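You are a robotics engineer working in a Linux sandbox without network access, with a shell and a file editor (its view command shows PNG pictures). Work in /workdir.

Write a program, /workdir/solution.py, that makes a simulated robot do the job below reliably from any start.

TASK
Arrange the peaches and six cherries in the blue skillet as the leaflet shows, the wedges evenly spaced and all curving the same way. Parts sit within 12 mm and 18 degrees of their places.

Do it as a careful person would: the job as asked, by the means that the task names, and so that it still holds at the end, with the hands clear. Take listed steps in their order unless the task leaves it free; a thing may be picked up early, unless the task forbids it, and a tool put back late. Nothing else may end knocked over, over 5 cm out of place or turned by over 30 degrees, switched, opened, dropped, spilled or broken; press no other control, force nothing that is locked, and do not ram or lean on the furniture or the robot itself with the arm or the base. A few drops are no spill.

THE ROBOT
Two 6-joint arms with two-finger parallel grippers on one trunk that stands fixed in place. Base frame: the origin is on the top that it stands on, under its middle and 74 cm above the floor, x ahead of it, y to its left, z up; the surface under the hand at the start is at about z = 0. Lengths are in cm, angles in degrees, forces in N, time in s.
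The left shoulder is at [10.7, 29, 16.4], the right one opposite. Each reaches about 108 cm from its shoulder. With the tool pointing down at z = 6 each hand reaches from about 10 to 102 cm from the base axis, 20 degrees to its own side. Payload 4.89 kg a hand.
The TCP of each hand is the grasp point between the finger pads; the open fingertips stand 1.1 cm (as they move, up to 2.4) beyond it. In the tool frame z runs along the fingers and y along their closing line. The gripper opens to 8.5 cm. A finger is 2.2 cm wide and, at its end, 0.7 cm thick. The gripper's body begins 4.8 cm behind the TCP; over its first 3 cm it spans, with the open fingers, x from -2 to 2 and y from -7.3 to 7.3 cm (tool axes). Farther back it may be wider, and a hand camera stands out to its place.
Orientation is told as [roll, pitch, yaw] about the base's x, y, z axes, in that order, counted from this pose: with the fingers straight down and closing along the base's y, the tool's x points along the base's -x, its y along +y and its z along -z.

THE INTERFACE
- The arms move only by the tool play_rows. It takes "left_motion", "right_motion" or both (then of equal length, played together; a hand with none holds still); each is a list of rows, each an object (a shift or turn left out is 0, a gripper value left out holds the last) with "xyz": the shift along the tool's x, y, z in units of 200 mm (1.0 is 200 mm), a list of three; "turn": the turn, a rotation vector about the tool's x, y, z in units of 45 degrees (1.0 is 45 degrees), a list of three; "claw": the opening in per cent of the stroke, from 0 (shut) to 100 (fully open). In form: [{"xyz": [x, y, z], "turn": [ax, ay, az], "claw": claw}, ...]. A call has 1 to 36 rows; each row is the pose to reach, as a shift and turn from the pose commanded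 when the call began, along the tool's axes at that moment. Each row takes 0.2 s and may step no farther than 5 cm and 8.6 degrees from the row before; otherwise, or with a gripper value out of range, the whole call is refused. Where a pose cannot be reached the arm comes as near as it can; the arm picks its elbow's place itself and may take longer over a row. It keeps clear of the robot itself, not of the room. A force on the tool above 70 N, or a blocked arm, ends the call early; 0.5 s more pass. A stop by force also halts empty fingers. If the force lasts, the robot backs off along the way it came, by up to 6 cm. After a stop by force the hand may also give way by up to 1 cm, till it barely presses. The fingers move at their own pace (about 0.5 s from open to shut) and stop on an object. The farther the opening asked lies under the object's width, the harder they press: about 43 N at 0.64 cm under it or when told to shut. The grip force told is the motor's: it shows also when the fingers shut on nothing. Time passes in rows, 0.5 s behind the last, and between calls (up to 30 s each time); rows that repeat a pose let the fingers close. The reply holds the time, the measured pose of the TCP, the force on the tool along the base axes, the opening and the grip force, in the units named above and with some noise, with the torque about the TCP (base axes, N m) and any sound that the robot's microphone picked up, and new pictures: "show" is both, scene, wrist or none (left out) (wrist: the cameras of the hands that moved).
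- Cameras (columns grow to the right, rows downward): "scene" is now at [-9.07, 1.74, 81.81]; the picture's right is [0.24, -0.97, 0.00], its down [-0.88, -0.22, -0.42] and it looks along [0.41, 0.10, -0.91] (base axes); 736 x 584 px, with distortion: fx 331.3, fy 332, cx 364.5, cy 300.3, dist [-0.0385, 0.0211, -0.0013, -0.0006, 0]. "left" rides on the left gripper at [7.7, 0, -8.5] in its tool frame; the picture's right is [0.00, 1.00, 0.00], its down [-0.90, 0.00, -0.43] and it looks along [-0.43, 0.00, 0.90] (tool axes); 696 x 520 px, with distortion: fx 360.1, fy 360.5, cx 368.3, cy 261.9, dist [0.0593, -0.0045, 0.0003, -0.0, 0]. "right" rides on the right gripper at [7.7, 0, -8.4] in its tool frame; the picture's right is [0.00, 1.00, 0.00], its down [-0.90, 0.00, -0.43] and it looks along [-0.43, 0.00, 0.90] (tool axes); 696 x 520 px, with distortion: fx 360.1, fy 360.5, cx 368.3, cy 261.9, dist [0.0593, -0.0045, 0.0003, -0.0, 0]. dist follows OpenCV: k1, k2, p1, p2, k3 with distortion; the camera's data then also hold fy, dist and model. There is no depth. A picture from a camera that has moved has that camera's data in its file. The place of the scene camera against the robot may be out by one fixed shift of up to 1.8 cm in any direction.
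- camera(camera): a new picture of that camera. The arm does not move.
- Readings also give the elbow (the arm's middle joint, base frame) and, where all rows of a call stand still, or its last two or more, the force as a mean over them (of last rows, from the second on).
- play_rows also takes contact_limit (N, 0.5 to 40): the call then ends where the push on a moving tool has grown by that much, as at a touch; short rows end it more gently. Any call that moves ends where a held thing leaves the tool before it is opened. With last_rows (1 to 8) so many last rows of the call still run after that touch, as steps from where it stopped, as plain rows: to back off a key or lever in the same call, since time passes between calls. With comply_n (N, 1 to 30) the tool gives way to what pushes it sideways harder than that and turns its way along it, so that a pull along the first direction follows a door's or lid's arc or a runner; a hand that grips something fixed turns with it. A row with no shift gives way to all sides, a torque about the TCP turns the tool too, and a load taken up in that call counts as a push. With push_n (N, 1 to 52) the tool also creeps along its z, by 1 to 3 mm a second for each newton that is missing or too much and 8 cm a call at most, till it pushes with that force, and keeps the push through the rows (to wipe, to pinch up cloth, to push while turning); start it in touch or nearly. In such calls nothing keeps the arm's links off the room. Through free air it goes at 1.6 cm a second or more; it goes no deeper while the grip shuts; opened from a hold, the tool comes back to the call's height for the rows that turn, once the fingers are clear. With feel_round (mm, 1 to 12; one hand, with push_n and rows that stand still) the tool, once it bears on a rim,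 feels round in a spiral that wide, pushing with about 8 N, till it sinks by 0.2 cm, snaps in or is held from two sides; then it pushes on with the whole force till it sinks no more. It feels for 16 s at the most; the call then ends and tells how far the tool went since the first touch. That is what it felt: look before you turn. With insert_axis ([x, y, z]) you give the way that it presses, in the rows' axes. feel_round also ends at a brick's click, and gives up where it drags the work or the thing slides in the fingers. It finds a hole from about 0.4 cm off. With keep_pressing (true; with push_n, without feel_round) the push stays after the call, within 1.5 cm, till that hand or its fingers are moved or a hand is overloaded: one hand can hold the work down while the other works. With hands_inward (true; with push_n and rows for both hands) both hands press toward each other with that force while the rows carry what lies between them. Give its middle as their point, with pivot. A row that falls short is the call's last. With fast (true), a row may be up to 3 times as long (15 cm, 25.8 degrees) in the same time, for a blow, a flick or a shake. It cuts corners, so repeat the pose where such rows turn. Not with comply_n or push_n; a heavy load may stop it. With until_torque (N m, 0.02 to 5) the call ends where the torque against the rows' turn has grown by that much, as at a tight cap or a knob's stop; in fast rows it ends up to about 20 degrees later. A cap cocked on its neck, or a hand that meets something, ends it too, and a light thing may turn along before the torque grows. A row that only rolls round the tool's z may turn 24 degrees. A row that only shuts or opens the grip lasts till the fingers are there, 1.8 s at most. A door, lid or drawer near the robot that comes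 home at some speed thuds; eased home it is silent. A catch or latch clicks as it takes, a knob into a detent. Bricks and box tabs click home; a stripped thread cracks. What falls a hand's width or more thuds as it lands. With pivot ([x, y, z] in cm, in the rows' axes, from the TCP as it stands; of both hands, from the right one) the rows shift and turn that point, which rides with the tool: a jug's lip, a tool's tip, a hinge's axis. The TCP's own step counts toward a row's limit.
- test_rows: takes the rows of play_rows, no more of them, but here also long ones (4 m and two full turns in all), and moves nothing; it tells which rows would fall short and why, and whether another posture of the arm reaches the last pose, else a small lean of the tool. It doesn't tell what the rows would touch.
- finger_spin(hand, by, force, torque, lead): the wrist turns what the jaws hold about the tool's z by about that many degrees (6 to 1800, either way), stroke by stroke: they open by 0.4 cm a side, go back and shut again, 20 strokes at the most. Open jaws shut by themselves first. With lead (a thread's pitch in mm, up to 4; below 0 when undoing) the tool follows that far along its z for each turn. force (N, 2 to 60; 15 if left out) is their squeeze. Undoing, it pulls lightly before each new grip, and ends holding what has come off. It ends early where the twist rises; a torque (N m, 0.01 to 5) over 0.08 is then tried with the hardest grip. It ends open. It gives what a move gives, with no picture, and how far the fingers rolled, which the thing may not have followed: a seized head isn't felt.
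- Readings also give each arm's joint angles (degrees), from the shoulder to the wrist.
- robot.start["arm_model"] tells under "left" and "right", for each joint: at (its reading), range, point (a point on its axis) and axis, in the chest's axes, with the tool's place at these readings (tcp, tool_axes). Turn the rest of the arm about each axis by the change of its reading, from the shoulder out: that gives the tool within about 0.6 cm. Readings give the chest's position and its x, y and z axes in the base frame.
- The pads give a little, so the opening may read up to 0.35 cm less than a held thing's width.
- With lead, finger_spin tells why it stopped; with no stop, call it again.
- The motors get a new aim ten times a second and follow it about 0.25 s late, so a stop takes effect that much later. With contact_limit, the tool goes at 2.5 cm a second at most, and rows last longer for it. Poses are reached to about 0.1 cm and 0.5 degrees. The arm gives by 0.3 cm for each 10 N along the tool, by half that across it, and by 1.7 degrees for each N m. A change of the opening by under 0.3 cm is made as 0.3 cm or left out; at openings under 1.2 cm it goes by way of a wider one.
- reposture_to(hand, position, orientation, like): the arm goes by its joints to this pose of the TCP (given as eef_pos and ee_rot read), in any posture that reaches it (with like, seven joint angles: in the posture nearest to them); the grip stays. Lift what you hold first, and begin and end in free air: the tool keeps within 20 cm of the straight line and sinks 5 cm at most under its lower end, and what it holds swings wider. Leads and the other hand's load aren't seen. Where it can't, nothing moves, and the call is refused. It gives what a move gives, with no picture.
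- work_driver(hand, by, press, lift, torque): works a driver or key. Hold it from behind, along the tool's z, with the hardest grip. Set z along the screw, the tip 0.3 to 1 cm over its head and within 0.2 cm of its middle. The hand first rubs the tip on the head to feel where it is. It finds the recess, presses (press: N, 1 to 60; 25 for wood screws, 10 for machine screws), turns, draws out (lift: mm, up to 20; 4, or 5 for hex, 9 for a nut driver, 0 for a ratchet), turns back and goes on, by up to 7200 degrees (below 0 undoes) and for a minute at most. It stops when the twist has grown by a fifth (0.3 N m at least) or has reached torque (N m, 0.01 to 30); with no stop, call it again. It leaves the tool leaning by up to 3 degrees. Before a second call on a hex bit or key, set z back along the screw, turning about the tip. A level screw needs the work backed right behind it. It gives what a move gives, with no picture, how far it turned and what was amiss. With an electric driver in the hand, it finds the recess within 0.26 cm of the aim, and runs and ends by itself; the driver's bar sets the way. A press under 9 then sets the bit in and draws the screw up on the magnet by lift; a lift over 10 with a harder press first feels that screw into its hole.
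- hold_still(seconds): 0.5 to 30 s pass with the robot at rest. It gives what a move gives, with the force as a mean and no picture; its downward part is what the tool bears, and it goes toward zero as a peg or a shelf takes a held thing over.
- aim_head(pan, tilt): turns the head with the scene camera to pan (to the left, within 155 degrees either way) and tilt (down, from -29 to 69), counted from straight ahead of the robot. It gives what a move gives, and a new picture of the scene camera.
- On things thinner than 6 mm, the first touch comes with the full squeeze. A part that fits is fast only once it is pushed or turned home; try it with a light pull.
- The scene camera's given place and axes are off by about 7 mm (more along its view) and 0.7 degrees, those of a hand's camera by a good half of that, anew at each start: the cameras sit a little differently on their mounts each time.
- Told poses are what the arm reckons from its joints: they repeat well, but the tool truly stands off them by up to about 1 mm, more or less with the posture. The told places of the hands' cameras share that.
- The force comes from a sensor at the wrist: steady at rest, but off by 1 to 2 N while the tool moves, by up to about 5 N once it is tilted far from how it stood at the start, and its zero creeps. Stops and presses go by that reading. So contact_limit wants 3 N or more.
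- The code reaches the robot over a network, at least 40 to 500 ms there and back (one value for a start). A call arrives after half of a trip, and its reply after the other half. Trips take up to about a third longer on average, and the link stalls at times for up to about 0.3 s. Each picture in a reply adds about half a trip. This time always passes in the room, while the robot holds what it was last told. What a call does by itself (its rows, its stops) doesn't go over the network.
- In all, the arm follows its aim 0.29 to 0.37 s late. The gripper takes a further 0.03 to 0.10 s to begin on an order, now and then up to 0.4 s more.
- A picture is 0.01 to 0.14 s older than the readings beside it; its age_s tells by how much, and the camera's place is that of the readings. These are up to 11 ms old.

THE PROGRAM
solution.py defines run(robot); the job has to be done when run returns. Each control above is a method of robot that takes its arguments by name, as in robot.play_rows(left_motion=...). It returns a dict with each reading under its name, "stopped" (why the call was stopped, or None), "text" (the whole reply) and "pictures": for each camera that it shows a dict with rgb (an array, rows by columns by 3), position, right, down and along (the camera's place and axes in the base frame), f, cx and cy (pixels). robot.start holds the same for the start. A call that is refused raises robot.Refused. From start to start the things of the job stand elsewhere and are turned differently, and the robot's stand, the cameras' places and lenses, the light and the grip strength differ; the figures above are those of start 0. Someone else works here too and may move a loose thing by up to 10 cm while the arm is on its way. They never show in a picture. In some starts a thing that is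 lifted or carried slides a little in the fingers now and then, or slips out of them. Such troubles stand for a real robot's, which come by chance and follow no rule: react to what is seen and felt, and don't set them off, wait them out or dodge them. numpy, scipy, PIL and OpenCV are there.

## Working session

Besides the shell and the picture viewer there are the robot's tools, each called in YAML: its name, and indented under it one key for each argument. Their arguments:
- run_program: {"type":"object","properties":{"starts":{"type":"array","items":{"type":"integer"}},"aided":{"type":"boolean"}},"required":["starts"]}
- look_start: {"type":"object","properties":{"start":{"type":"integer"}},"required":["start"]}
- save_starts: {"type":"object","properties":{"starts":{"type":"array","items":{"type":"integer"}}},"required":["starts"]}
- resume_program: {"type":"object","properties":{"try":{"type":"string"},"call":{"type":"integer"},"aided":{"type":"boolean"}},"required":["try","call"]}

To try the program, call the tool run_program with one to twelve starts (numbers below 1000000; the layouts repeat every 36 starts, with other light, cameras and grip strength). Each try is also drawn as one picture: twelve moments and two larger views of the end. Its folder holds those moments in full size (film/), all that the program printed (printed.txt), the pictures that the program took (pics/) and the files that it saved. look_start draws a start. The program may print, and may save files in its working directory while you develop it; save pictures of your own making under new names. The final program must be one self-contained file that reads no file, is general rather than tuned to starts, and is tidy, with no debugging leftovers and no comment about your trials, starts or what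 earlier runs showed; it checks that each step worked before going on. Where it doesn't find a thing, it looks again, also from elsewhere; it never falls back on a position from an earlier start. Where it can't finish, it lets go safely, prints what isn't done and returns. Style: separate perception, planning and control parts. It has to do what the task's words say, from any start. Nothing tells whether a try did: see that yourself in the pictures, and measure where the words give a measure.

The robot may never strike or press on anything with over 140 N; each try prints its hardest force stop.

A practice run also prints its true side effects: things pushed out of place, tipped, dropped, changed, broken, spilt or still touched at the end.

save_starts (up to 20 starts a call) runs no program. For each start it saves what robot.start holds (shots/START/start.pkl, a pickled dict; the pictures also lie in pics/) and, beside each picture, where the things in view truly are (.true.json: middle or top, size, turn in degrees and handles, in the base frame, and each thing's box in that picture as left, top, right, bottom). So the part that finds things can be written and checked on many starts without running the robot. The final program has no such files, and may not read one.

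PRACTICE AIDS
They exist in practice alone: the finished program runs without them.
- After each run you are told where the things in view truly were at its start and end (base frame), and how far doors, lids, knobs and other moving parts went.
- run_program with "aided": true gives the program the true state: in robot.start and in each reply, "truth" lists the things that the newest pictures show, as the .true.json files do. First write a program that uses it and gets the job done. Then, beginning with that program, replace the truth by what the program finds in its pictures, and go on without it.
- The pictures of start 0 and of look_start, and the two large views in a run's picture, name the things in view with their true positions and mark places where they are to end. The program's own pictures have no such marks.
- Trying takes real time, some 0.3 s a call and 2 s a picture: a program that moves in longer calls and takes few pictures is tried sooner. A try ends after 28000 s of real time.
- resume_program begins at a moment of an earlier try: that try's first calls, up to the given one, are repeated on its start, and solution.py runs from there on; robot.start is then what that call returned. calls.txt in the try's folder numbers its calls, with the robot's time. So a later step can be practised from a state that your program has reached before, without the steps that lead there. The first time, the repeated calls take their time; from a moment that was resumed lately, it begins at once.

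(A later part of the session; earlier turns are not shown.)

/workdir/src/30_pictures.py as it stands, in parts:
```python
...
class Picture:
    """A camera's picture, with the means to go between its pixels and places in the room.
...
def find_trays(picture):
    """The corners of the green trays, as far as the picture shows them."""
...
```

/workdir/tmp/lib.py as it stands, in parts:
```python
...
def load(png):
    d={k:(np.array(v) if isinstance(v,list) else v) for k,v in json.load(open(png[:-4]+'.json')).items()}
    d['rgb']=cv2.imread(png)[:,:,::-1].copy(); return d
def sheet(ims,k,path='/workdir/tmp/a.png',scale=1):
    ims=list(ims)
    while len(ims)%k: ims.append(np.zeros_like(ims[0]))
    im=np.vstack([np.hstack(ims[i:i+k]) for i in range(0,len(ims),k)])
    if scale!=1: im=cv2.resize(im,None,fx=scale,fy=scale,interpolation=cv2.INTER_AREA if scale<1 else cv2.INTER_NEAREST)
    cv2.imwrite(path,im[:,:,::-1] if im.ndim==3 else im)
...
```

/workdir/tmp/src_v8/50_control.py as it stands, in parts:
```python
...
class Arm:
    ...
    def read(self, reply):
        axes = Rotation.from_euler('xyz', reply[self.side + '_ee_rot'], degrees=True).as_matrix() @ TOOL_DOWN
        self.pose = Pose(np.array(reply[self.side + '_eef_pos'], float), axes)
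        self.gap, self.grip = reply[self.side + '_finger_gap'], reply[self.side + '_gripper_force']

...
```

run_program:
  starts: [100,101,102,103,104,105,106,107,108,109,110,111]
  aided: false

```text
start 100: the program ran to its end; ended at 603 s after 508 calls; force stops 0; side effects: none; picture: runs/058_start100/film.png
truly, at the start (base frame, cm): peach wedge middle [29.7, 48.1, 1.1], turned -23.0 degrees; peach wedge middle [27.6, 43.1, 1.1], turned -18.0 degrees; peach wedge middle [25.5, 38.0, 1.1], turned -29.0 degrees; peach wedge middle [23.4, 32.9, 1.1], turned -19.0 degrees; peach wedge middle [21.3, 27.8, 1.1], turned -21.0 degrees; peach wedge middle [38.2, 44.6, 1.1], turned -28.0 degrees; peach wedge middle [36.1, 39.5, 1.1], turned -17.0 degrees; peach wedge middle [34.0, 34.5, 1.1], turned -25.0 degrees; peach wedge middle [31.9, 29.4, 1.1], turned -25.0 degrees; peach wedge middle [29.8, 24.3, 1.1], turned -17.0 degrees; peach half middle [19.7, -17.3, 1.7], turned -125.0 degrees; candied cherry middle [14.1, -21.0, 1.3], turned -125.0 degrees; candied cherry middle [11.6, -24.6, 1.3], turned -75.0 degrees; candied cherry middle [9.0, -28.2, 1.3], turned -25.0 degrees; candied cherry middle [18.0, -23.8, 1.3], turned 25.0 degrees; candied cherry middle [15.5, -27.3, 1.3], turned 75.0 degrees
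truly, at the end (base frame, cm): peach wedge middle [27.9, -1.7, 1.5], turned -150.0 degrees; peach wedge middle [38.3, 9.2, 1.5], turned 66.0 degrees; peach wedge middle [27.2, 2.9, 1.5], turned 174.0 degrees; peach wedge middle [29.2, 7.3, 1.5], turned 138.0 degrees; peach wedge middle [33.4, 9.7, 1.5], turned 102.0 degrees; peach wedge middle [40.6, -3.5, 1.5], turned -42.0 degrees; peach wedge middle [36.4, -5.8, 1.5], turned -78.0 degrees; peach wedge middle [31.4, -5.2, 1.5], turned -114.0 degrees; peach wedge middle [41.8, 5.7, 1.5], turned 30.0 degrees; peach wedge middle [42.7, 1.0, 1.5], turned -6.0 degrees; peach half middle [35.0, 2.2, 2.1], turned -130.0 degrees; candied cherry middle [41.8, 9.7, 1.7], turned -154.0 degrees; candied cherry middle [44.1, -2.2, 1.7], turned 33.0 degrees; candied cherry middle [24.8, -0.1, 1.7], turned -60.0 degrees; candied cherry middle [29.6, 11.0, 1.7], turned 95.0 degrees; candied cherry middle [35.0, 2.4, 3.2], turned 50.0 degrees
The fruit lies as the leaflet shows.

start 101: the program ran to its end; ended at 942 s after 794 calls; force stops 0; side effects: none; picture: runs/058_start101/film.png
truly, at the start (base frame, cm): peach wedge middle [24.8, 40.2, 1.1], turned -16.0 degrees; peach wedge middle [23.3, 34.9, 1.1], turned -11.0 degrees; peach wedge middle [21.8, 29.6, 1.1], turned -22.0 degrees; peach wedge middle [20.3, 24.3, 1.1], turned -12.0 degrees; peach wedge middle [18.8, 19.0, 1.1], turned -14.0 degrees; peach wedge middle [33.7, 37.7, 1.1], turned -21.0 degrees; peach wedge middle [32.2, 32.4, 1.1], turned -10.0 degrees; peach wedge middle [30.7, 27.1, 1.1], turned -18.0 degrees; peach wedge middle [29.2, 21.8, 1.1], turned -18.0 degrees; peach wedge middle [27.7, 16.5, 1.1], turned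 -10.0 degrees; peach half middle [23.5, -28.2, 1.7], turned -97.0 degrees; candied cherry middle [20.4, -34.1, 1.3], turned -97.0 degrees; candied cherry middle [19.9, -38.5, 1.3], turned -47.0 degrees; candied cherry middle [25.2, -34.7, 1.3], turned 53.0 degrees; candied cherry middle [24.7, -39.0, 1.3], turned 103.0 degrees; candied cherry middle [24.1, -43.4, 1.3], turned 153.0 degrees
truly, at the end (base frame, cm): peach wedge middle [36.8, -4.2, 1.5], turned 30.0 degrees; peach wedge middle [28.5, -0.3, 1.5], turned -78.0 degrees; peach wedge middle [33.1, -1.0, 1.5], turned 65.0 degrees; peach wedge middle [24.2, -2.6, 1.5], turned 138.0 degrees; peach wedge middle [22.1, -7.0, 1.5], turned 174.0 degrees; peach wedge middle [37.5, -9.2, 1.5], turned -6.0 degrees; peach wedge middle [23.1, -11.9, 1.5], turned -150.0 degrees; peach wedge middle [26.5, -15.1, 1.5], turned -114.0 degrees; peach wedge middle [31.3, -15.7, 1.5], turned -78.0 degrees; peach wedge middle [35.4, -13.4, 1.5], turned -43.0 degrees; peach half middle [29.9, -7.9, 2.1], turned -80.0 degrees; candied cherry middle [30.0, -7.9, 3.1], turned -135.0 degrees; candied cherry middle [19.6, -10.0, 1.7], turned -29.0 degrees; candied cherry middle [28.5, -18.0, 1.7], turned 100.0 degrees; candied cherry middle [36.8, 0.0, 1.7], turned 85.0 degrees; candied cherry middle [24.5, 1.3, 1.7], turned -155.0 degrees
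Trouble: the peach wedge slipped out of the jaws.
Trouble: the peach wedge does not lie as it should.
Trouble: the peach wedge slipped out of the jaws.
The fruit lies as the leaflet shows.

start 102: the program ran to its end; ended at 2018 s after 2043 calls; force stops 1, the hardest at 70 N; side effects: none; picture: runs/058_start102/film.png
truly, at the start (base frame, cm): peach wedge middle [22.5, 36.1, 1.1], turned 18.0 degrees; peach wedge middle [23.8, 30.7, 1.1], turned 7.0 degrees; peach wedge middle [25.0, 25.4, 1.1], turned 17.0 degrees; peach wedge middle [26.3, 20.0, 1.1], turned 15.0 degrees; peach wedge middle [30.2, 43.6, 1.1], turned 8.0 degrees; peach wedge middle [31.4, 38.2, 1.1], turned 19.0 degrees; peach wedge middle [32.7, 32.9, 1.1], turned 11.0 degrees; peach wedge middle [34.0, 27.5, 1.1], turned 11.0 degrees; peach wedge middle [35.2, 22.2, 1.1], turned 19.0 degrees; peach half middle [27.3, -24.6, 1.7], turned -110.0 degrees; candied cherry middle [22.9, -29.6, 1.3], turned -110.0 degrees; candied cherry middle [21.4, -33.7, 1.3], turned -60.0 degrees; candied cherry middle [20.0, -37.9, 1.3], turned -10.0 degrees; candied cherry middle [27.4, -31.2, 1.3], turned 40.0 degrees; candied cherry middle [26.0, -35.4, 1.3], turned 90.0 degrees; candied cherry middle [24.5, -39.5, 1.3], turned 140.0 degrees
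truly, at the end (base frame, cm): peach wedge middle [29.3, 2.4, 1.5], turned 137.0 degrees; peach wedge middle [33.7, 4.6, 1.5], turned 102.0 degrees; peach wedge middle [27.4, -2.0, 1.5], turned 174.0 degrees; peach wedge middle [38.3, 4.0, 1.5], turned 66.0 degrees; peach wedge middle [28.2, -6.7, 1.5], turned -150.0 degrees; peach wedge middle [40.6, -8.4, 1.5], turned -42.0 degrees; peach wedge middle [41.8, 0.7, 1.5], turned 30.0 degrees; peach wedge middle [31.5, -10.0, 1.5], turned -114.0 degrees; peach wedge middle [42.8, -4.0, 1.5], turned -6.0 degrees; peach wedge middle [36.4, -10.7, 1.5], turned -78.0 degrees; peach half middle [35.1, -2.9, 2.1], turned -95.0 degrees; candied cherry middle [44.2, -7.1, 1.7], turned -179.0 degrees; candied cherry middle [24.7, -5.4, 1.7], turned -39.0 degrees; candied cherry middle [33.9, -13.5, 1.7], turned 65.0 degrees; candied cherry middle [41.5, 4.5, 1.7], turned 60.0 degrees; candied cherry middle [29.8, 5.8, 1.7], turned -170.0 degrees
The fruit lies as the leaflet shows.

start 103: the program ran to its end; ended at 801 s after 608 calls; force stops 0; side effects: pw wedge broken; picture: runs/058_start103/film.png
truly, at the start (base frame, cm): peach wedge middle [29.0, 49.5, 1.1], turned 10.0 degrees; peach wedge middle [30.0, 44.1, 1.1], turned 15.0 degrees; peach wedge middle [31.0, 38.7, 1.1], turned 4.0 degrees; peach wedge middle [31.9, 33.3, 1.1], turned 14.0 degrees; peach wedge middle [32.9, 27.9, 1.1], turned 12.0 degrees; peach wedge middle [38.1, 51.2, 1.1], turned 5.0 degrees; peach wedge middle [39.0, 45.8, 1.1], turned 16.0 degrees; peach wedge middle [40.0, 40.4, 1.1], turned 8.0 degrees; peach wedge middle [41.0, 34.9, 1.1], turned 8.0 degrees; peach wedge middle [42.0, 29.5, 1.1], turned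 16.0 degrees; peach half middle [23.4, -15.2, 1.7], turned -110.0 degrees; candied cherry middle [19.0, -20.2, 1.3], turned -110.0 degrees; candied cherry middle [17.5, -24.3, 1.3], turned -60.0 degrees; candied cherry middle [16.0, -28.4, 1.3], turned -10.0 degrees; candied cherry middle [23.6, -21.8, 1.3], turned 40.0 degrees; candied cherry middle [22.0, -26.0, 1.3], turned 90.0 degrees
truly, at the end (base frame, cm): peach wedge middle [41.5, 11.0, 1.5], turned 31.0 degrees; peach wedge middle [28.1, 3.4, 1.5], turned -149.0 degrees; peach wedge middle [33.1, 14.8, 1.5], turned 103.0 degrees; peach wedge middle [27.1, 8.0, 1.5], turned 176.0 degrees; peach wedge middle [37.9, 14.2, 1.5], turned 67.0 degrees; peach wedge middle [36.3, -0.3, 1.5], turned -77.0 degrees; peach wedge middle [31.7, 0.2, 1.5], turned -113.0 degrees; peach wedge middle [29.0, 12.4, 1.5], turned 139.0 degrees; peach wedge middle [42.3, 6.4, 1.5], turned -5.0 degrees; peach wedge middle [40.4, 2.1, 1.5], turned -41.0 degrees; peach half middle [34.7, 7.4, 2.1], turned -105.0 degrees; candied cherry middle [29.2, 16.1, 1.7], turned -54.0 degrees; candied cherry middle [34.6, 7.4, 3.2], turned -63.0 degrees; candied cherry middle [33.6, -3.1, 1.7], turned 46.0 degrees; candied cherry middle [41.3, 15.0, 1.7], turned 21.0 degrees; candied cherry middle [44.0, 3.3, 1.7], turned 42.0 degrees
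Trouble: the peach wedge slipped out of the jaws.
The fruit lies as the leaflet shows.

start 104: the program ran to its end; ended at 640 s after 483 calls; force stops 0; side effects: none; picture: runs/058_start104/film.png
truly, at the start (base frame, cm): peach wedge middle [30.2, 44.7, 1.1], turned -25.0 degrees; peach wedge middle [27.9, 39.7, 1.1], turned -20.0 degrees; peach wedge middle [25.6, 34.7, 1.1], turned -31.0 degrees; peach wedge middle [23.3, 29.7, 1.1], turned -21.0 degrees; peach wedge middle [21.0, 24.7, 1.1], turned -23.0 degrees; peach wedge middle [38.5, 40.8, 1.1], turned -30.0 degrees; peach wedge middle [36.3, 35.8, 1.1], turned -19.0 degrees; peach wedge middle [34.0, 30.8, 1.1], turned -27.0 degrees; peach wedge middle [31.7, 25.8, 1.1], turned -27.0 degrees; peach wedge middle [29.4, 20.8, 1.1], turned -19.0 degrees; peach half middle [26.2, -28.9, 1.7], turned -53.0 degrees; candied cherry middle [28.0, -35.3, 1.3], turned -53.0 degrees; candied cherry middle [30.7, -38.8, 1.3], turned -3.0 degrees; candied cherry middle [33.3, -42.3, 1.3], turned 47.0 degrees; candied cherry middle [31.9, -32.4, 1.3], turned 97.0 degrees; candied cherry middle [34.5, -35.9, 1.3], turned 147.0 degrees
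truly, at the end (base frame, cm): peach wedge middle [27.9, -6.8, 1.5], turned -150.0 degrees; peach wedge middle [38.3, 4.1, 1.5], turned 66.0 degrees; peach wedge middle [27.2, -2.0, 1.5], turned 174.0 degrees; peach wedge middle [33.4, 4.6, 1.5], turned 102.0 degrees; peach wedge middle [29.2, 2.2, 1.5], turned 138.0 degrees; peach wedge middle [40.5, -8.3, 1.5], turned -42.0 degrees; peach wedge middle [42.7, -4.0, 1.5], turned -6.0 degrees; peach wedge middle [41.7, 0.7, 1.5], turned 30.0 degrees; peach wedge middle [31.5, -10.0, 1.5], turned -115.0 degrees; peach wedge middle [36.3, -10.7, 1.5], turned -79.0 degrees; peach half middle [34.9, -2.9, 2.1], turned -32.0 degrees; candied cherry middle [33.8, -13.3, 1.7], turned 39.0 degrees; candied cherry middle [24.8, -5.2, 1.7], turned 22.0 degrees; candied cherry middle [34.8, -2.9, 3.3], turned 143.0 degrees; candied cherry middle [44.3, -7.2, 1.7], turned 73.0 degrees; candied cherry middle [29.7, 6.0, 1.7], turned -116.0 degrees
The fruit lies as the leaflet shows.

start 105: the program ran to its end; ended at 1731 s after 2229 calls; force stops 0; side effects: none; picture: runs/058_start105/film.png
truly, at the start (base frame, cm): peach wedge middle [21.0, 36.8, 1.1], turned 21.0 degrees; peach wedge middle [23.0, 31.7, 1.1], turned 25.0 degrees; peach wedge middle [24.9, 26.5, 1.1], turned 15.0 degrees; peach wedge middle [26.8, 21.4, 1.1], turned 24.0 degrees; peach wedge middle [28.8, 16.2, 1.1], turned 22.0 degrees; peach wedge middle [29.6, 40.1, 1.1], turned 15.0 degrees; peach wedge middle [31.6, 34.9, 1.1], turned 26.0 degrees; peach wedge middle [33.5, 29.8, 1.1], turned 18.0 degrees; peach wedge middle [35.4, 24.6, 1.1], turned 18.0 degrees; peach wedge middle [37.4, 19.5, 1.1], turned 26.0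 degrees; peach half middle [26.2, -31.7, 1.7], turned -63.0 degrees; candied cherry middle [26.9, -38.3, 1.3], turned -63.0 degrees; candied cherry middle [28.8, -42.3, 1.3], turned -13.0 degrees; candied cherry middle [30.8, -46.2, 1.3], turned 37.0 degrees; candied cherry middle [31.2, -36.2, 1.3], turned 87.0 degrees; candied cherry middle [33.1, -40.1, 1.3], turned 137.0 degrees
truly, at the end (base frame, cm): peach wedge middle [28.5, -0.4, 1.5], turned 102.0 degrees; peach wedge middle [24.1, -2.8, 1.5], turned 138.0 degrees; peach wedge middle [33.2, -1.2, 1.5], turned 66.0 degrees; peach wedge middle [22.1, -7.2, 1.5], turned 173.0 degrees; peach wedge middle [36.8, -4.4, 1.5], turned 31.0 degrees; peach wedge middle [37.6, -9.3, 1.5], turned -6.0 degrees; peach wedge middle [23.0, -12.0, 1.5], turned -150.0 degrees; peach wedge middle [26.4, -15.2, 1.5], turned -114.0 degrees; peach wedge middle [31.4, -16.0, 1.5], turned -77.0 degrees; peach wedge middle [35.7, -13.6, 1.5], turned -42.0 degrees; peach half middle [30.0, -8.1, 2.1], turned -35.0 degrees; candied cherry middle [28.7, -18.3, 1.7], turned 38.0 degrees; candied cherry middle [19.7, -10.3, 1.7], turned 21.0 degrees; candied cherry middle [29.9, -8.1, 3.1], turned 118.0 degrees; candied cherry middle [39.4, -12.3, 1.7], turned 49.0 degrees; candied cherry middle [24.6, 0.8, 1.7], turned -116.0 degrees
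The fruit lies as the leaflet shows.

start 106: the program ran to its end; ended at 1961 s after 1505 calls; force stops 0; side effects: none; picture: runs/058_start106/film.png
truly, at the start (base frame, cm): peach wedge middle [20.0, 34.2, 1.1], turned 11.0 degrees; peach wedge middle [21.0, 28.8, 1.1], turned 15.0 degrees; peach wedge middle [22.0, 23.4, 1.1], turned 5.0 degrees; peach wedge middle [23.0, 18.0, 1.1], turned 14.0 degrees; peach wedge middle [24.0, 12.5, 1.1], turned 12.0 degrees; peach wedge middle [29.0, 35.9, 1.1], turned 5.0 degrees; peach wedge middle [30.1, 30.4, 1.1], turned 16.0 degrees; peach wedge middle [31.1, 25.0, 1.1], turned 8.0 degrees; peach wedge middle [32.1, 19.6, 1.1], turned 8.0 degrees; peach wedge middle [33.1, 14.2, 1.1], turned 16.0 degrees; peach half middle [21.9, -29.4, 1.7], turned -86.0 degrees; candied cherry middle [19.9, -35.7, 1.3], turned -86.0 degrees; candied cherry middle [24.6, -35.4, 1.3], turned 64.0 degrees; candied cherry middle [24.9, -39.8, 1.3], turned 114.0 degrees; peach cake leaflet middle [59.9, 14.6, 13.3], turned -89.0 degrees; blue skillet middle [39.2, -11.9, 3.0], turned -42.0 degrees
truly, at the end (base frame, cm): peach wedge middle [29.1, -2.7, 1.5], turned 138.0 degrees; peach wedge middle [33.3, -0.4, 1.5], turned 101.0 degrees; peach wedge middle [27.1, -7.0, 1.5], turned 173.0 degrees; peach wedge middle [38.1, -1.1, 1.5], turned 66.0 degrees; peach wedge middle [27.8, -11.8, 1.5], turned -150.0 degrees; peach wedge middle [31.5, -15.2, 1.5], turned -114.0 degrees; peach wedge middle [41.6, -4.4, 1.5], turned 29.0 degrees; peach wedge middle [36.2, -15.8, 1.5], turned -78.0 degrees; peach wedge middle [42.7, -9.2, 1.5], turned -6.0 degrees; peach wedge middle [40.4, -13.5, 1.5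], turned -42.0 degrees; peach half middle [34.9, -8.1, 2.1], turned -76.0 degrees; candied cherry middle [19.9, -35.7, 1.3], turned -86.0 degrees; candied cherry middle [24.6, -35.4, 1.3], turned 64.0 degrees; candied cherry middle [24.9, -39.8, 1.3], turned 114.0 degrees; candied cherry middle [25.2, -44.2, 1.3], turned 164.0 degrees; garnish dish middle [22.3, -36.2, 0.6], turned -86.0 degrees
Trouble: a cherry is missing.
Trouble: a cherry is missing.
Trouble: a cherry is missing.
Not done: 6 of 6 places for a cherry are not filled.

start 107: the program ran to its end; ended at 949 s after 857 calls; force stops 0; side effects: none; picture: runs/058_start107/film.png
truly, at the start (base frame, cm): peach wedge middle [23.4, 40.8, 1.1], turned -6.0 degrees; peach wedge middle [22.8, 35.4, 1.1], turned -1.0 degrees; peach wedge middle [22.3, 29.9, 1.1], turned -12.0 degrees; peach wedge middle [21.7, 24.4, 1.1], turned -2.0 degrees; peach wedge middle [21.2, 18.9, 1.1], turned -4.0 degrees; peach wedge middle [32.5, 39.9, 1.1], turned -11.0 degrees; peach wedge middle [32.0, 34.5, 1.1], turned 0.0 degrees; peach wedge middle [31.4, 29.0, 1.1], turned -8.0 degrees; peach wedge middle [30.9, 23.5, 1.1], turned -8.0 degrees; peach wedge middle [30.4, 18.0, 1.1], turned 0.0 degrees; peach half middle [35.9, -30.9, 1.7], turned -114.0 degrees; candied cherry middle [31.1, -35.6, 1.3], turned -114.0 degrees; candied cherry middle [29.4, -39.6, 1.3], turned -64.0 degrees; candied cherry middle [35.5, -37.5, 1.3], turned 36.0 degrees; candied cherry middle [33.8, -41.6, 1.3], turned 86.0 degrees; candied cherry middle [32.0, -45.6, 1.3], turned 136.0 degrees
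truly, at the end (base frame, cm): peach wedge middle [33.4, 4.5, 1.5], turned 102.0 degrees; peach wedge middle [29.1, 2.3, 1.5], turned 137.0 degrees; peach wedge middle [27.2, -2.2, 1.5], turned 174.0 degrees; peach wedge middle [38.3, 4.0, 1.5], turned 66.0 degrees; peach wedge middle [28.2, -6.8, 1.5], turned -150.0 degrees; peach wedge middle [42.0, 0.6, 1.5], turned 30.0 degrees; peach wedge middle [31.7, -10.2, 1.5], turned -114.0 degrees; peach wedge middle [36.3, -10.7, 1.5], turned -78.0 degrees; peach wedge middle [40.6, -8.4, 1.5], turned -42.0 degrees; peach wedge middle [42.5, -4.2, 1.5], turned -6.0 degrees; peach half middle [34.9, -3.1, 2.1], turned -82.0 degrees; candied cherry middle [34.9, -3.1, 3.1], turned -74.0 degrees; candied cherry middle [24.8, -5.1, 1.7], turned -34.0 degrees; candied cherry middle [33.6, -13.2, 1.7], turned 66.0 degrees; candied cherry middle [41.7, 4.7, 1.7], turned 90.0 degrees; candied cherry middle [29.4, 5.9, 1.7], turned -137.0 degrees
The fruit lies as the leaflet shows.

start 108: the program ran to its end; ended at 564 s after 437 calls; force stops 0; side effects: none; picture: runs/058_start108/film.png
truly, at the start (base frame, cm): peach wedge middle [35.4, 42.4, 1.1], turned -12.0 degrees; peach wedge middle [34.2, 37.0, 1.1], turned -8.0 degrees; peach wedge middle [33.1, 31.6, 1.1], turned -18.0 degrees; peach wedge middle [31.9, 26.2, 1.1], turned -9.0 degrees; peach wedge middle [30.7, 20.9, 1.1], turned -11.0 degrees; peach wedge middle [44.4, 40.4, 1.1], turned -18.0 degrees; peach wedge middle [43.2, 35.0, 1.1], turned -7.0 degrees; peach wedge middle [42.1, 29.6, 1.1], turned -15.0 degrees; peach wedge middle [40.9, 24.3, 1.1], turned -15.0 degrees; peach wedge middle [39.7, 18.9, 1.1], turned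 -7.0 degrees; peach half middle [14.7, -14.0, 1.7], turned -54.0 degrees; candied cherry middle [16.3, -20.4, 1.3], turned -54.0 degrees; candied cherry middle [18.9, -24.0, 1.3], turned -4.0 degrees; candied cherry middle [21.4, -27.6, 1.3], turned 46.0 degrees; candied cherry middle [20.2, -17.6, 1.3], turned 96.0 degrees; candied cherry middle [22.8, -21.2, 1.3], turned 146.0 degrees
truly, at the end (base frame, cm): peach wedge middle [27.0, -2.0, 1.5], turned 173.0 degrees; peach wedge middle [29.1, 2.4, 1.5], turned 138.0 degrees; peach wedge middle [33.3, 4.7, 1.5], turned 102.0 degrees; peach wedge middle [38.1, 4.2, 1.5], turned 67.0 degrees; peach wedge middle [28.0, -6.8, 1.5], turned -150.0 degrees; peach wedge middle [42.6, -4.0, 1.5], turned -6.0 degrees; peach wedge middle [41.6, 0.7, 1.5], turned 30.0 degrees; peach wedge middle [31.3, -10.1, 1.5], turned -114.0 degrees; peach wedge middle [36.1, -10.8, 1.5], turned -78.0 degrees; peach wedge middle [40.5, -8.5, 1.5], turned -42.0 degrees; peach half middle [34.9, -2.8, 2.1], turned -75.0 degrees; candied cherry middle [34.8, -2.8, 3.1], turned -59.0 degrees; candied cherry middle [24.8, -5.1, 1.7], turned -34.0 degrees; candied cherry middle [33.6, -13.2, 1.7], turned 62.0 degrees; candied cherry middle [41.7, 4.6, 1.7], turned 70.0 degrees; candied cherry middle [29.3, 6.0, 1.7], turned -126.0 degrees
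The fruit lies as the leaflet shows.

start 109: the program ran to its end; ended at 643 s after 473 calls; force stops 0; side effects: none; picture: runs/058_start109/film.png
truly, at the start (base frame, cm): peach wedge middle [30.7, 53.1, 1.1], turned -3.0 degrees; peach wedge middle [30.4, 47.6, 1.1], turned 1.0 degrees; peach wedge middle [30.1, 42.2, 1.1], turned -9.0 degrees; peach wedge middle [29.8, 36.7, 1.1], turned 0.0 degrees; peach wedge middle [29.5, 31.2, 1.1], turned -2.0 degrees; peach wedge middle [39.9, 52.6, 1.1], turned -8.0 degrees; peach wedge middle [39.6, 47.1, 1.1], turned 3.0 degrees; peach wedge middle [39.3, 41.6, 1.1], turned -5.0 degrees; peach wedge middle [39.0, 36.2, 1.1], turned -6.0 degrees; peach wedge middle [38.7, 30.7, 1.1], turned 3.0 degrees; peach half middle [24.2, -17.9, 1.7], turned -118.0 degrees; candied cherry middle [19.2, -22.3, 1.3], turned -118.0 degrees; candied cherry middle [17.1, -26.2, 1.3], turned -68.0 degrees; candied cherry middle [15.1, -30.1, 1.3], turned -18.0 degrees; candied cherry middle [23.4, -24.5, 1.3], turned 32.0 degrees; candied cherry middle [21.4, -28.4, 1.3], turned 82.0 degrees
truly, at the end (base frame, cm): peach wedge middle [41.7, 10.7, 1.5], turned 30.0 degrees; peach wedge middle [27.9, 3.1, 1.5], turned -150.0 degrees; peach wedge middle [27.1, 8.0, 1.5], turned 174.0 degrees; peach wedge middle [38.2, 14.1, 1.5], turned 66.0 degrees; peach wedge middle [33.3, 14.7, 1.5], turned 101.0 degrees; peach wedge middle [40.5, 1.4, 1.5], turned -42.0 degrees; peach wedge middle [36.3, -0.8, 1.5], turned -78.0 degrees; peach wedge middle [31.3, -0.3, 1.5], turned -114.0 degrees; peach wedge middle [42.5, 5.9, 1.5], turned -6.0 degrees; peach wedge middle [29.0, 12.3, 1.5], turned 138.0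 degrees; peach half middle [35.0, 7.2, 2.1], turned -111.0 degrees; candied cherry middle [29.8, 16.1, 1.7], turned 149.0 degrees; candied cherry middle [35.1, 7.1, 3.1], turned -69.0 degrees; candied cherry middle [33.8, -2.9, 1.7], turned 46.0 degrees; candied cherry middle [41.9, 14.8, 1.7], turned 20.0 degrees; candied cherry middle [44.4, 2.8, 1.7], turned 16.0 degrees
Trouble: the peach wedge does not lie as it should.
The fruit lies as the leaflet shows.

start 110: the program ran to its end; ended at 937 s after 704 calls; force stops 0; side effects: none; picture: runs/058_start110/film.png
truly, at the start (base frame, cm): peach wedge middle [26.0, 43.2, 1.1], turned -10.0 degrees; peach wedge middle [25.0, 37.8, 1.1], turned -5.0 degrees; peach wedge middle [24.1, 32.3, 1.1], turned -16.0 degrees; peach wedge middle [23.2, 26.9, 1.1], turned -6.0 degrees; peach wedge middle [22.2, 21.5, 1.1], turned -9.0 degrees; peach wedge middle [35.0, 41.6, 1.1], turned -15.0 degrees; peach wedge middle [34.1, 36.2, 1.1], turned -4.0 degrees; peach wedge middle [33.2, 30.8, 1.1], turned -12.0 degrees; peach wedge middle [32.2, 25.3, 1.1], turned -12.0 degrees; peach wedge middle [31.3, 19.9, 1.1], turned -4.0 degrees; peach half middle [34.6, -24.1, 1.7], turned -62.0 degrees; candied cherry middle [35.4, -30.7, 1.3], turned -62.0 degrees; candied cherry middle [37.4, -34.6, 1.3], turned -12.0 degrees; candied cherry middle [39.5, -38.5, 1.3], turned 38.0 degrees; candied cherry middle [39.6, -28.5, 1.3], turned 88.0 degrees; candied cherry middle [41.7, -32.4, 1.3], turned 138.0 degrees
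truly, at the end (base frame, cm): peach wedge middle [28.0, -6.7, 1.5], turned -150.0 degrees; peach wedge middle [28.9, 2.4, 1.5], turned 138.0 degrees; peach wedge middle [27.0, -1.9, 1.5], turned 174.0 degrees; peach wedge middle [33.3, 4.7, 1.5], turned 102.0 degrees; peach wedge middle [38.2, 4.1, 1.5], turned 66.0 degrees; peach wedge middle [31.4, -10.1, 1.5], turned -114.0 degrees; peach wedge middle [41.5, 0.7, 1.5], turned 30.0 degrees; peach wedge middle [36.3, -10.7, 1.5], turned -77.0 degrees; peach wedge middle [42.5, -3.9, 1.5], turned -6.0 degrees; peach wedge middle [40.4, -8.7, 1.5], turned -43.0 degrees; peach half middle [35.0, -2.8, 2.1], turned -68.0 degrees; candied cherry middle [30.0, 5.9, 1.7], turned 56.0 degrees; candied cherry middle [42.1, 4.7, 1.7], turned -48.0 degrees; candied cherry middle [34.9, -2.9, 3.2], turned 159.0 degrees; candied cherry middle [33.7, -13.4, 1.7], turned 143.0 degrees; candied cherry middle [44.3, -7.3, 1.8], turned 28.0 degrees
Trouble: the peach half does not lie as it should.
Trouble: a finger met something at the cherry.
Trouble: a finger met something at the cherry.
Trouble: the cherry slipped out of the jaws.
The fruit lies as the leaflet shows.

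start 111: the program ran to its end; ended at 637 s after 526 calls; force stops 0; side effects: none; picture: runs/058_start111/film.png
truly, at the start (base frame, cm): peach wedge middle [31.4, 40.1, 1.1], turned -13.0 degrees; peach wedge middle [30.2, 34.7, 1.1], turned -8.0 degrees; peach wedge middle [28.9, 29.4, 1.1], turned -19.0 degrees; peach wedge middle [27.7, 24.0, 1.1], turned -9.0 degrees; peach wedge middle [26.5, 18.6, 1.1], turned -12.0 degrees; peach wedge middle [40.4, 38.0, 1.1], turned -18.0 degrees; peach wedge middle [39.1, 32.7, 1.1], turned -7.0 degrees; peach wedge middle [37.9, 27.3, 1.1], turned -15.0 degrees; peach wedge middle [36.7, 21.9, 1.1], turned -16.0 degrees; peach wedge middle [35.4, 16.6, 1.1], turned -7.0 degrees; peach half middle [23.5, -33.8, 1.7], turned -67.0 degrees; candied cherry middle [23.8, -40.4, 1.3], turned -67.0 degrees; candied cherry middle [25.5, -44.5, 1.3], turned -17.0 degrees; candied cherry middle [27.3, -48.5, 1.3], turned 33.0 degrees; candied cherry middle [28.2, -38.5, 1.3], turned 83.0 degrees; candied cherry middle [29.9, -42.6, 1.3], turned 133.0 degrees
truly, at the end (base frame, cm): peach wedge middle [21.9, -6.8, 1.5], turned 174.0 degrees; peach wedge middle [33.1, -0.9, 1.5], turned 66.0 degrees; peach wedge middle [36.7, -4.1, 1.5], turned 30.0 degrees; peach wedge middle [28.3, -0.2, 1.5], turned 101.0 degrees; peach wedge middle [24.2, -2.5, 1.5], turned 138.0 degrees; peach wedge middle [37.6, -9.0, 1.5], turned -6.0 degrees; peach wedge middle [23.1, -11.6, 1.5], turned -150.0 degrees; peach wedge middle [26.6, -14.9, 1.5], turned -114.0 degrees; peach wedge middle [31.3, -15.7, 1.5], turned -78.0 degrees; peach wedge middle [35.4, -13.2, 1.5], turned -43.0 degrees; peach half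 middle [29.9, -7.9, 2.1], turned -20.0 degrees; candied cherry middle [28.7, -18.2, 1.7], turned 39.0 degrees; candied cherry middle [19.8, -10.1, 1.7], turned 27.0 degrees; candied cherry middle [29.9, -7.9, 3.1], turned 132.0 degrees; candied cherry middle [39.2, -12.1, 1.7], turned 34.0 degrees; candied cherry middle [24.3, 1.2, 1.7], turned -99.0 degrees
Trouble: a finger met something at the cherry.
The fruit lies as the leaflet shows.
```

```bash
cd /workdir; ls runs/058_start103 runs/058_start106; ls runs/058_start106/pics | head -40 | tr '\n' ' '; head -5 runs/058_start103/calls.txt; cat runs/058_start103/printed.txt; cat runs/058_start106/pics/$(ls runs/058_start106/pics | grep json | sed -n 12p)
```

```text
runs/058_start103:
calls.txt
film
film.png
pics
printed.txt
solution.py

runs/058_start106:
calls.txt
film
film.png
pics
printed.txt
solution.py
000_left.json 000_left.png 000_right.json 000_right.png 000_scene.json 000_scene.png 010_scene.json 010_scene.png 011_scene.json 011_scene.png 012_scene.json 012_scene.png 013_scene.json 013_scene.png 018_left.json 018_left.png 022_left.json 022_left.png 028_left.json 028_left.png 033_left.json 033_left.png 038_left.json 038_left.png 042_left.json 042_left.png 051_right.json 051_right.png 055_right.json 055_right.png 060_right.json 060_right.png 066_right.json 066_right.png 071_right.json 071_right.png 075_right.json 075_right.png 080_right.json 080_right.png 1 1.0 s play_rows
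2 2.0 s play_rows
3 3.2 s play_rows
4 3.4 s test_rows
5 4.6 s play_rows
Trouble: the peach wedge slipped out of the jaws.
The fruit lies as the leaflet shows.
{"position": [20.96, 17.07, 34.41], "right": [-0.1966, 0.9805, -0.0003], "down": [0.8846, 0.1776, 0.4313], "along": [0.423, 0.0845, -0.9022], "f": 360.1, "cx": 368.3, "cy": 261.9, "fy": 360.5, "dist": [0.0593, -0.0045, 0.0003, -0.0, 0], "model": "radial", "age_s": 0.044}
```

View /workdir/runs/058_start106/film.png

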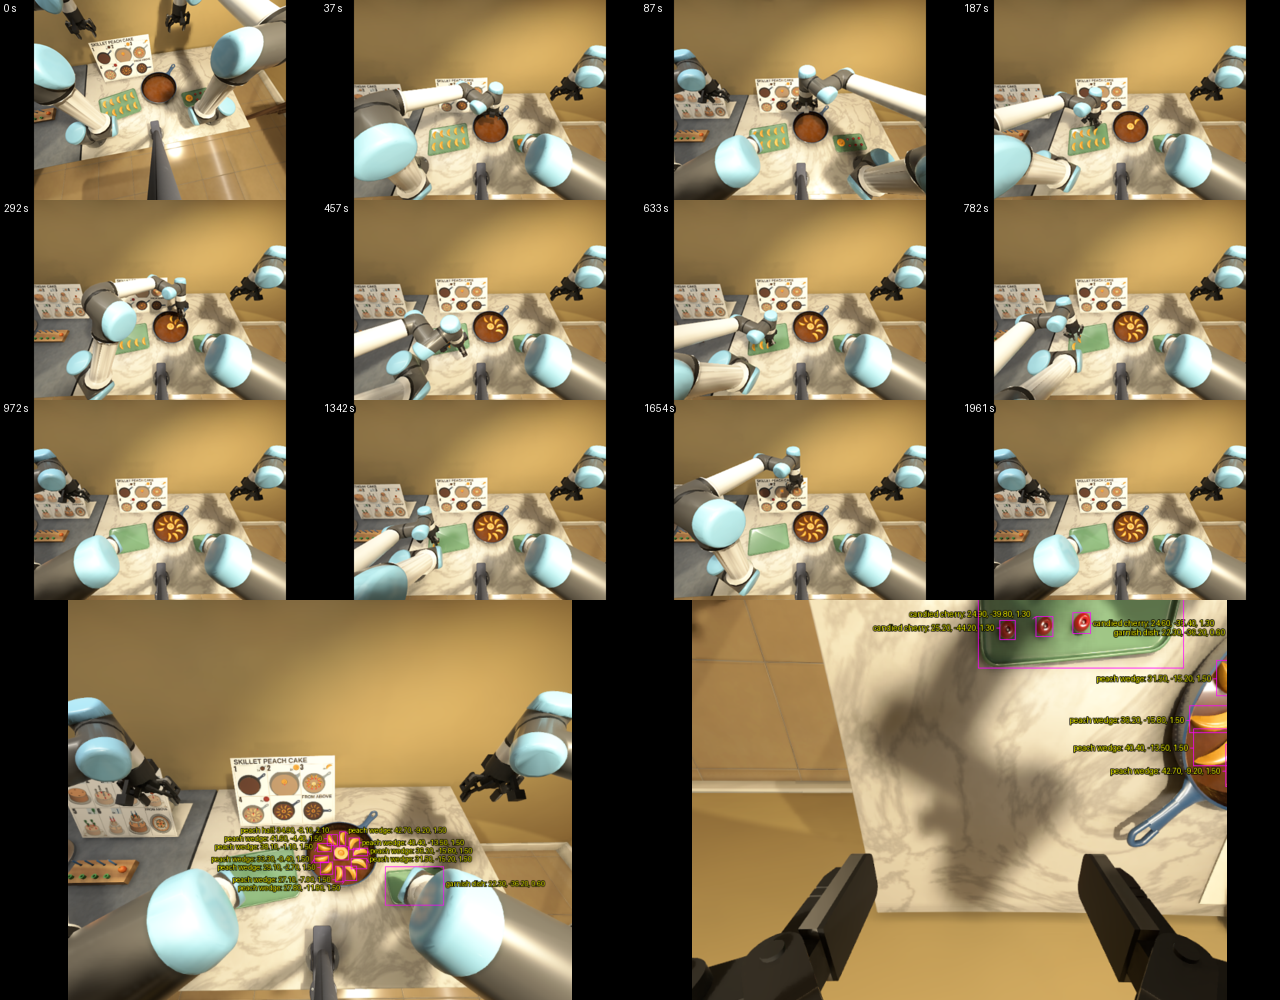

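```bash
cd /workdir; python3 - <<'E'
exec(open('tmp/lib.py').read())
D='runs/058_start106/pics/'
ims=[]
for n in ('000_scene','010_scene','013_scene'):
    d=load(D+n+'.png'); p=Picture(d); print(n,[t[:,:2].round(0).tolist() for t in find_trays(p)]); ims.append(cv2.resize(d['rgb'],(696,520)))
for n in ('051_right','055_right','071_right'):
    d=load(D+n+'.png'); p=Picture(d); print(n,[t[:,:2].round(0).tolist() for t in find_trays(p)]); ims.append(d['rgb'])
sheet(ims,3,scale=0.7)
E
```

```text
000_scene [[[19.0, -48.0], [17.0, -26.0], [30.0, -25.0], [31.0, -47.0]], [[20.0, 6.0], [14.0, 36.0], [35.0, 40.0], [41.0, 11.0]]]
010_scene [[[20.0, 7.0], [14.0, 36.0], [35.0, 40.0], [41.0, 11.0]]]
013_scene [[[21.0, 7.0], [15.0, 36.0], [35.0, 40.0], [41.0, 11.0]]]
051_right [[[20.0, 5.0], [12.0, 30.0], [30.0, 35.0], [37.0, 11.0]]]
055_right [[[19.0, 7.0], [14.0, 35.0], [34.0, 39.0], [39.0, 11.0]]]
071_right [[[22.0, 8.0], [19.0, 23.0], [37.0, 26.0], [40.0, 11.0]]]
```

View /workdir/tmp/a.png

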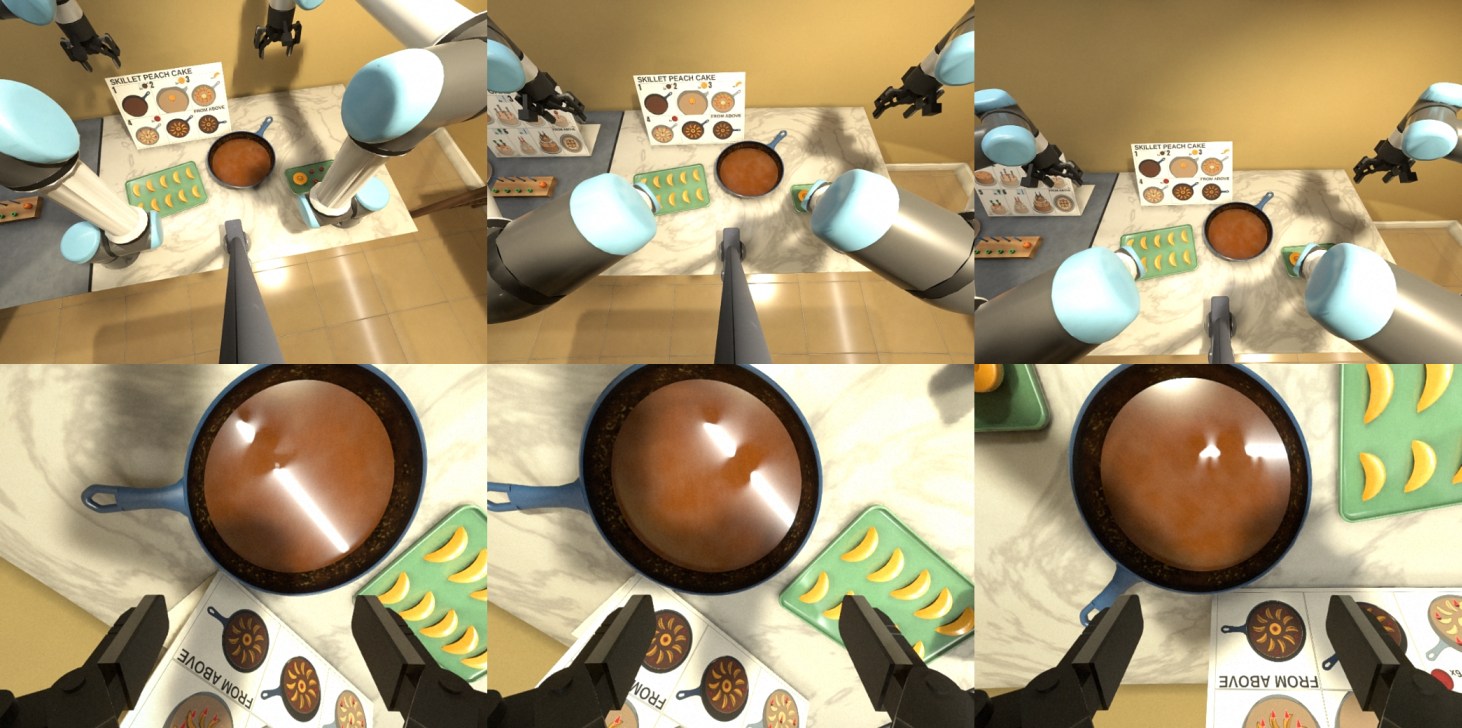

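```bash
cd /workdir; python3 - <<'E'
import json,glob,numpy as np
D='runs/058_start103/'
C=[l.split() for l in open(D+'calls.txt')]
P={int(f.split('/')[-1].split('_')[0]):f for f in glob.glob(D+'pics/*.json')}
out=[];prev=0
for n in sorted(P):
    if n==0: continue
    d=json.load(open(P[n])); k=sum(c[3]=='play_rows' for c in C[prev:n]); prev=n
    out.append('%d(%d)%s[%.0f %.0f %.0f]'%(n,k,P[n].split('_')[-1][0],*d['position']))
print(' '.join(out))
E
```

```text
10(6)s[-9 0 82] 14(1)l[26 7 34] 19(1)l[34 -0 34] 24(2)l[42 5 24] 28(1)l[33 15 24] 33(1)l[29 36 34] 38(2)l[27 45 34] 46(2)r[34 -2 35] 51(2)r[26 5 35] 55(1)r[43 6 24] 61(1)r[33 15 24] 65(1)r[15 -11 35] 70(4)r[12 -20 34] 75(4)r[19 -21 19] 84(3)r[31 1 19] 89(2)r[31 1 19] 95(3)r[33 -2 34] 99(4)r[26 5 35] 109(5)l[33 32 19] 121(9)l[38 11 18] 126(3)l[38 11 18] 132(2)l[33 39 19] 144(10)l[35 12 18] 148(0)l[36 12 18] 154(5)l[32 44 19] 166(7)l[32 3 18] 170(1)l[31 3 19] 176(5)l[30 56 19] 187(6)l[40 8 19] 192(3)l[40 8 19] 199(6)l[30 49 19] 211(5)l[40 5 18] 215(1)l[40 5 19] 222(1)l[38 44 18] 238(12)l[26 5 34] 242(0)l[34 -2 34] 247(4)l[29 33 34] 251(4)l[27 43 34] 258(4)l[21 53 19] 269(6)l[33 11 19] 274(3)l[33 11 19] 279(1)l[36 51 18] 290(4)l[24 -5 18] 294(4)l[24 -5 19] 301(5)l[28 29 21] 312(5)l[33 28 24] 317(3)l[26 40 24] 321(2)l[19 26 24] 326(1)l[26 34 19] 337(4)l[30 9 18] 341(4)l[30 9 18] 347(4)l[28 32 21] 360(4)l[32 34 24] 364(1)l[24 45 24] 368(2)l[19 29 24] 376(5)l[24 39 18] 386(2)l[34 2 19] 391(2)l[34 2 19] 396(0)l[41 22 24] 400(3)l[52 29 24] 404(4)l[38 35 24] 419(8)l[32 -5 34] 423(1)l[25 1 34] 427(2)l[40 22 24] 431(3)l[34 35 24] 435(2)l[26 21 24] 460(14)l[38 31 24] 464(1)l[45 18 24] 468(1)l[51 35 24] 480(3)l[26 5 34] 485(4)l[34 -1 34] 492(5)l[46 28 19] 504(3)l[30 6 19] 508(3)l[30 6 19] 513(3)l[26 5 34] 517(0)l[34 -2 34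] 529(5)r[18 -27 19] 537(4)r[36 10 20] 541(0)r[36 10 20] 550(5)r[16 -25 21] 557(4)r[31 11 21] 562(0)r[31 11 21] 573(6)r[16 -27 21] 580(3)r[39 6 21] 584(1)r[39 6 21] 595(8)r[14 -29 21] 603(3)r[30 3 21] 607(2)r[30 3 21] 616(1)r[20 -34 22] 623(0)r[22 3 22] 628(0)r[22 3 22] 635(0)r[14 -31 22] 642(0)r[35 -6 22] 646(0)r[35 -6 22] 651(0)r[33 -2 35] 655(0)r[26 5 35]
```

View /workdir/runs/058_start103/film.png

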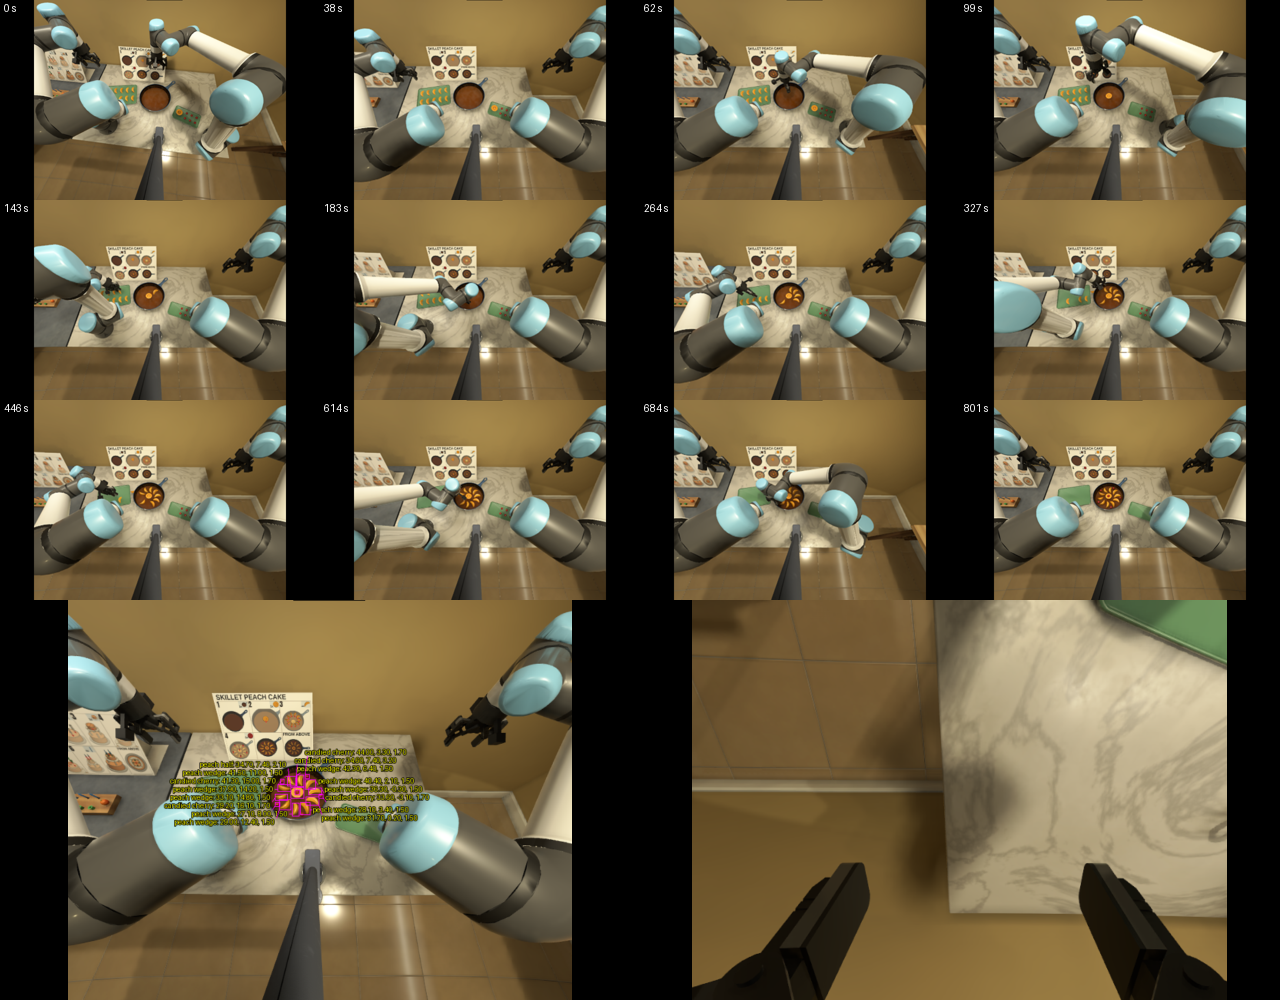

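```bash
cd /workdir; python3 - <<'E'
exec(open('tmp/lib.py').read())
D='runs/058_start103/pics/'
ims=[]
for n in (222,247,396,400,427,435,460,464,492):
    im=load(glob.glob(D+'%03d_*.png'%n)[0])['rgb'].copy(); cv2.putText(im,str(n),(5,25),0,0.8,(255,255,0),2); ims.append(im)
sheet(ims,3,scale=0.7)
E
sed -n 355,460p runs/058_start103/calls.txt | awk '{printf "%s:%s:%s ",$1,$2,substr($4,1,1)}'
```

```text
355:479.1:t 356:479.4:t 357:481.2:p 358:481.4:c 359:481.7:t 360:481.9:t 361:483.7:p 362:483.9:c 363:485.1:t 364:485.3:t 365:485.5:t 366:485.7:t 367:489.7:p 368:492.9:p 369:496.5:p 370:497.6:p 371:499.2:p 372:499.4:t 373:499.6:t 374:502.6:p 375:504.3:p 376:504.4:c 377:504.7:t 378:504.9:t 379:506.5:p 380:506.7:c 381:508.5:t 382:508.7:t 383:511.7:p 384:511.9:c 385:512.2:t 386:512.4:t 387:514.2:p 388:514.4:c 389:514.7:t 390:514.9:t 391:516.7:p 392:516.9:c 393:518.8:t 394:519.0:t 395:519.3:t 396:519.9:t 397:520.1:t 398:523.3:p 399:527.4:p 400:528.5:p 401:529.7:p 402:530.7:p 403:532.4:p 404:534.3:p 405:535.5:p 406:537.4:p 407:537.6:t 408:541.0:p 409:545.4:p 410:546.7:p 411:548.5:p 412:548.7:t 413:548.9:t 414:552.5:p 415:552.8:c 416:553.1:t 417:553.3:t 418:555.1:p 419:555.3:c 420:555.5:t 421:555.7:t 422:557.6:p 423:557.8:c 424:558.9:t 425:559.1:t 426:565.5:p 427:568.7:p 428:572.2:p 429:573.2:p 430:574.9:p 431:575.1:t 432:575.3:t 433:578.4:p 434:579.9:p 435:580.0:c 436:580.3:t 437:580.5:t 438:582.1:p 439:582.3:c 440:583.9:t 441:584.1:t 442:584.3:t 443:584.5:t 444:584.7:t 445:592.1:p 446:592.3:c 447:596.3:p 448:598.4:p 449:599.5:p 450:601.2:p 451:602.6:p 452:603.9:p 453:605.7:p 454:605.9:t 455:614.1:p 456:616.3:p 457:616.5:c 458:620.9:p 459:622.2:p 460:624.0:p 
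```

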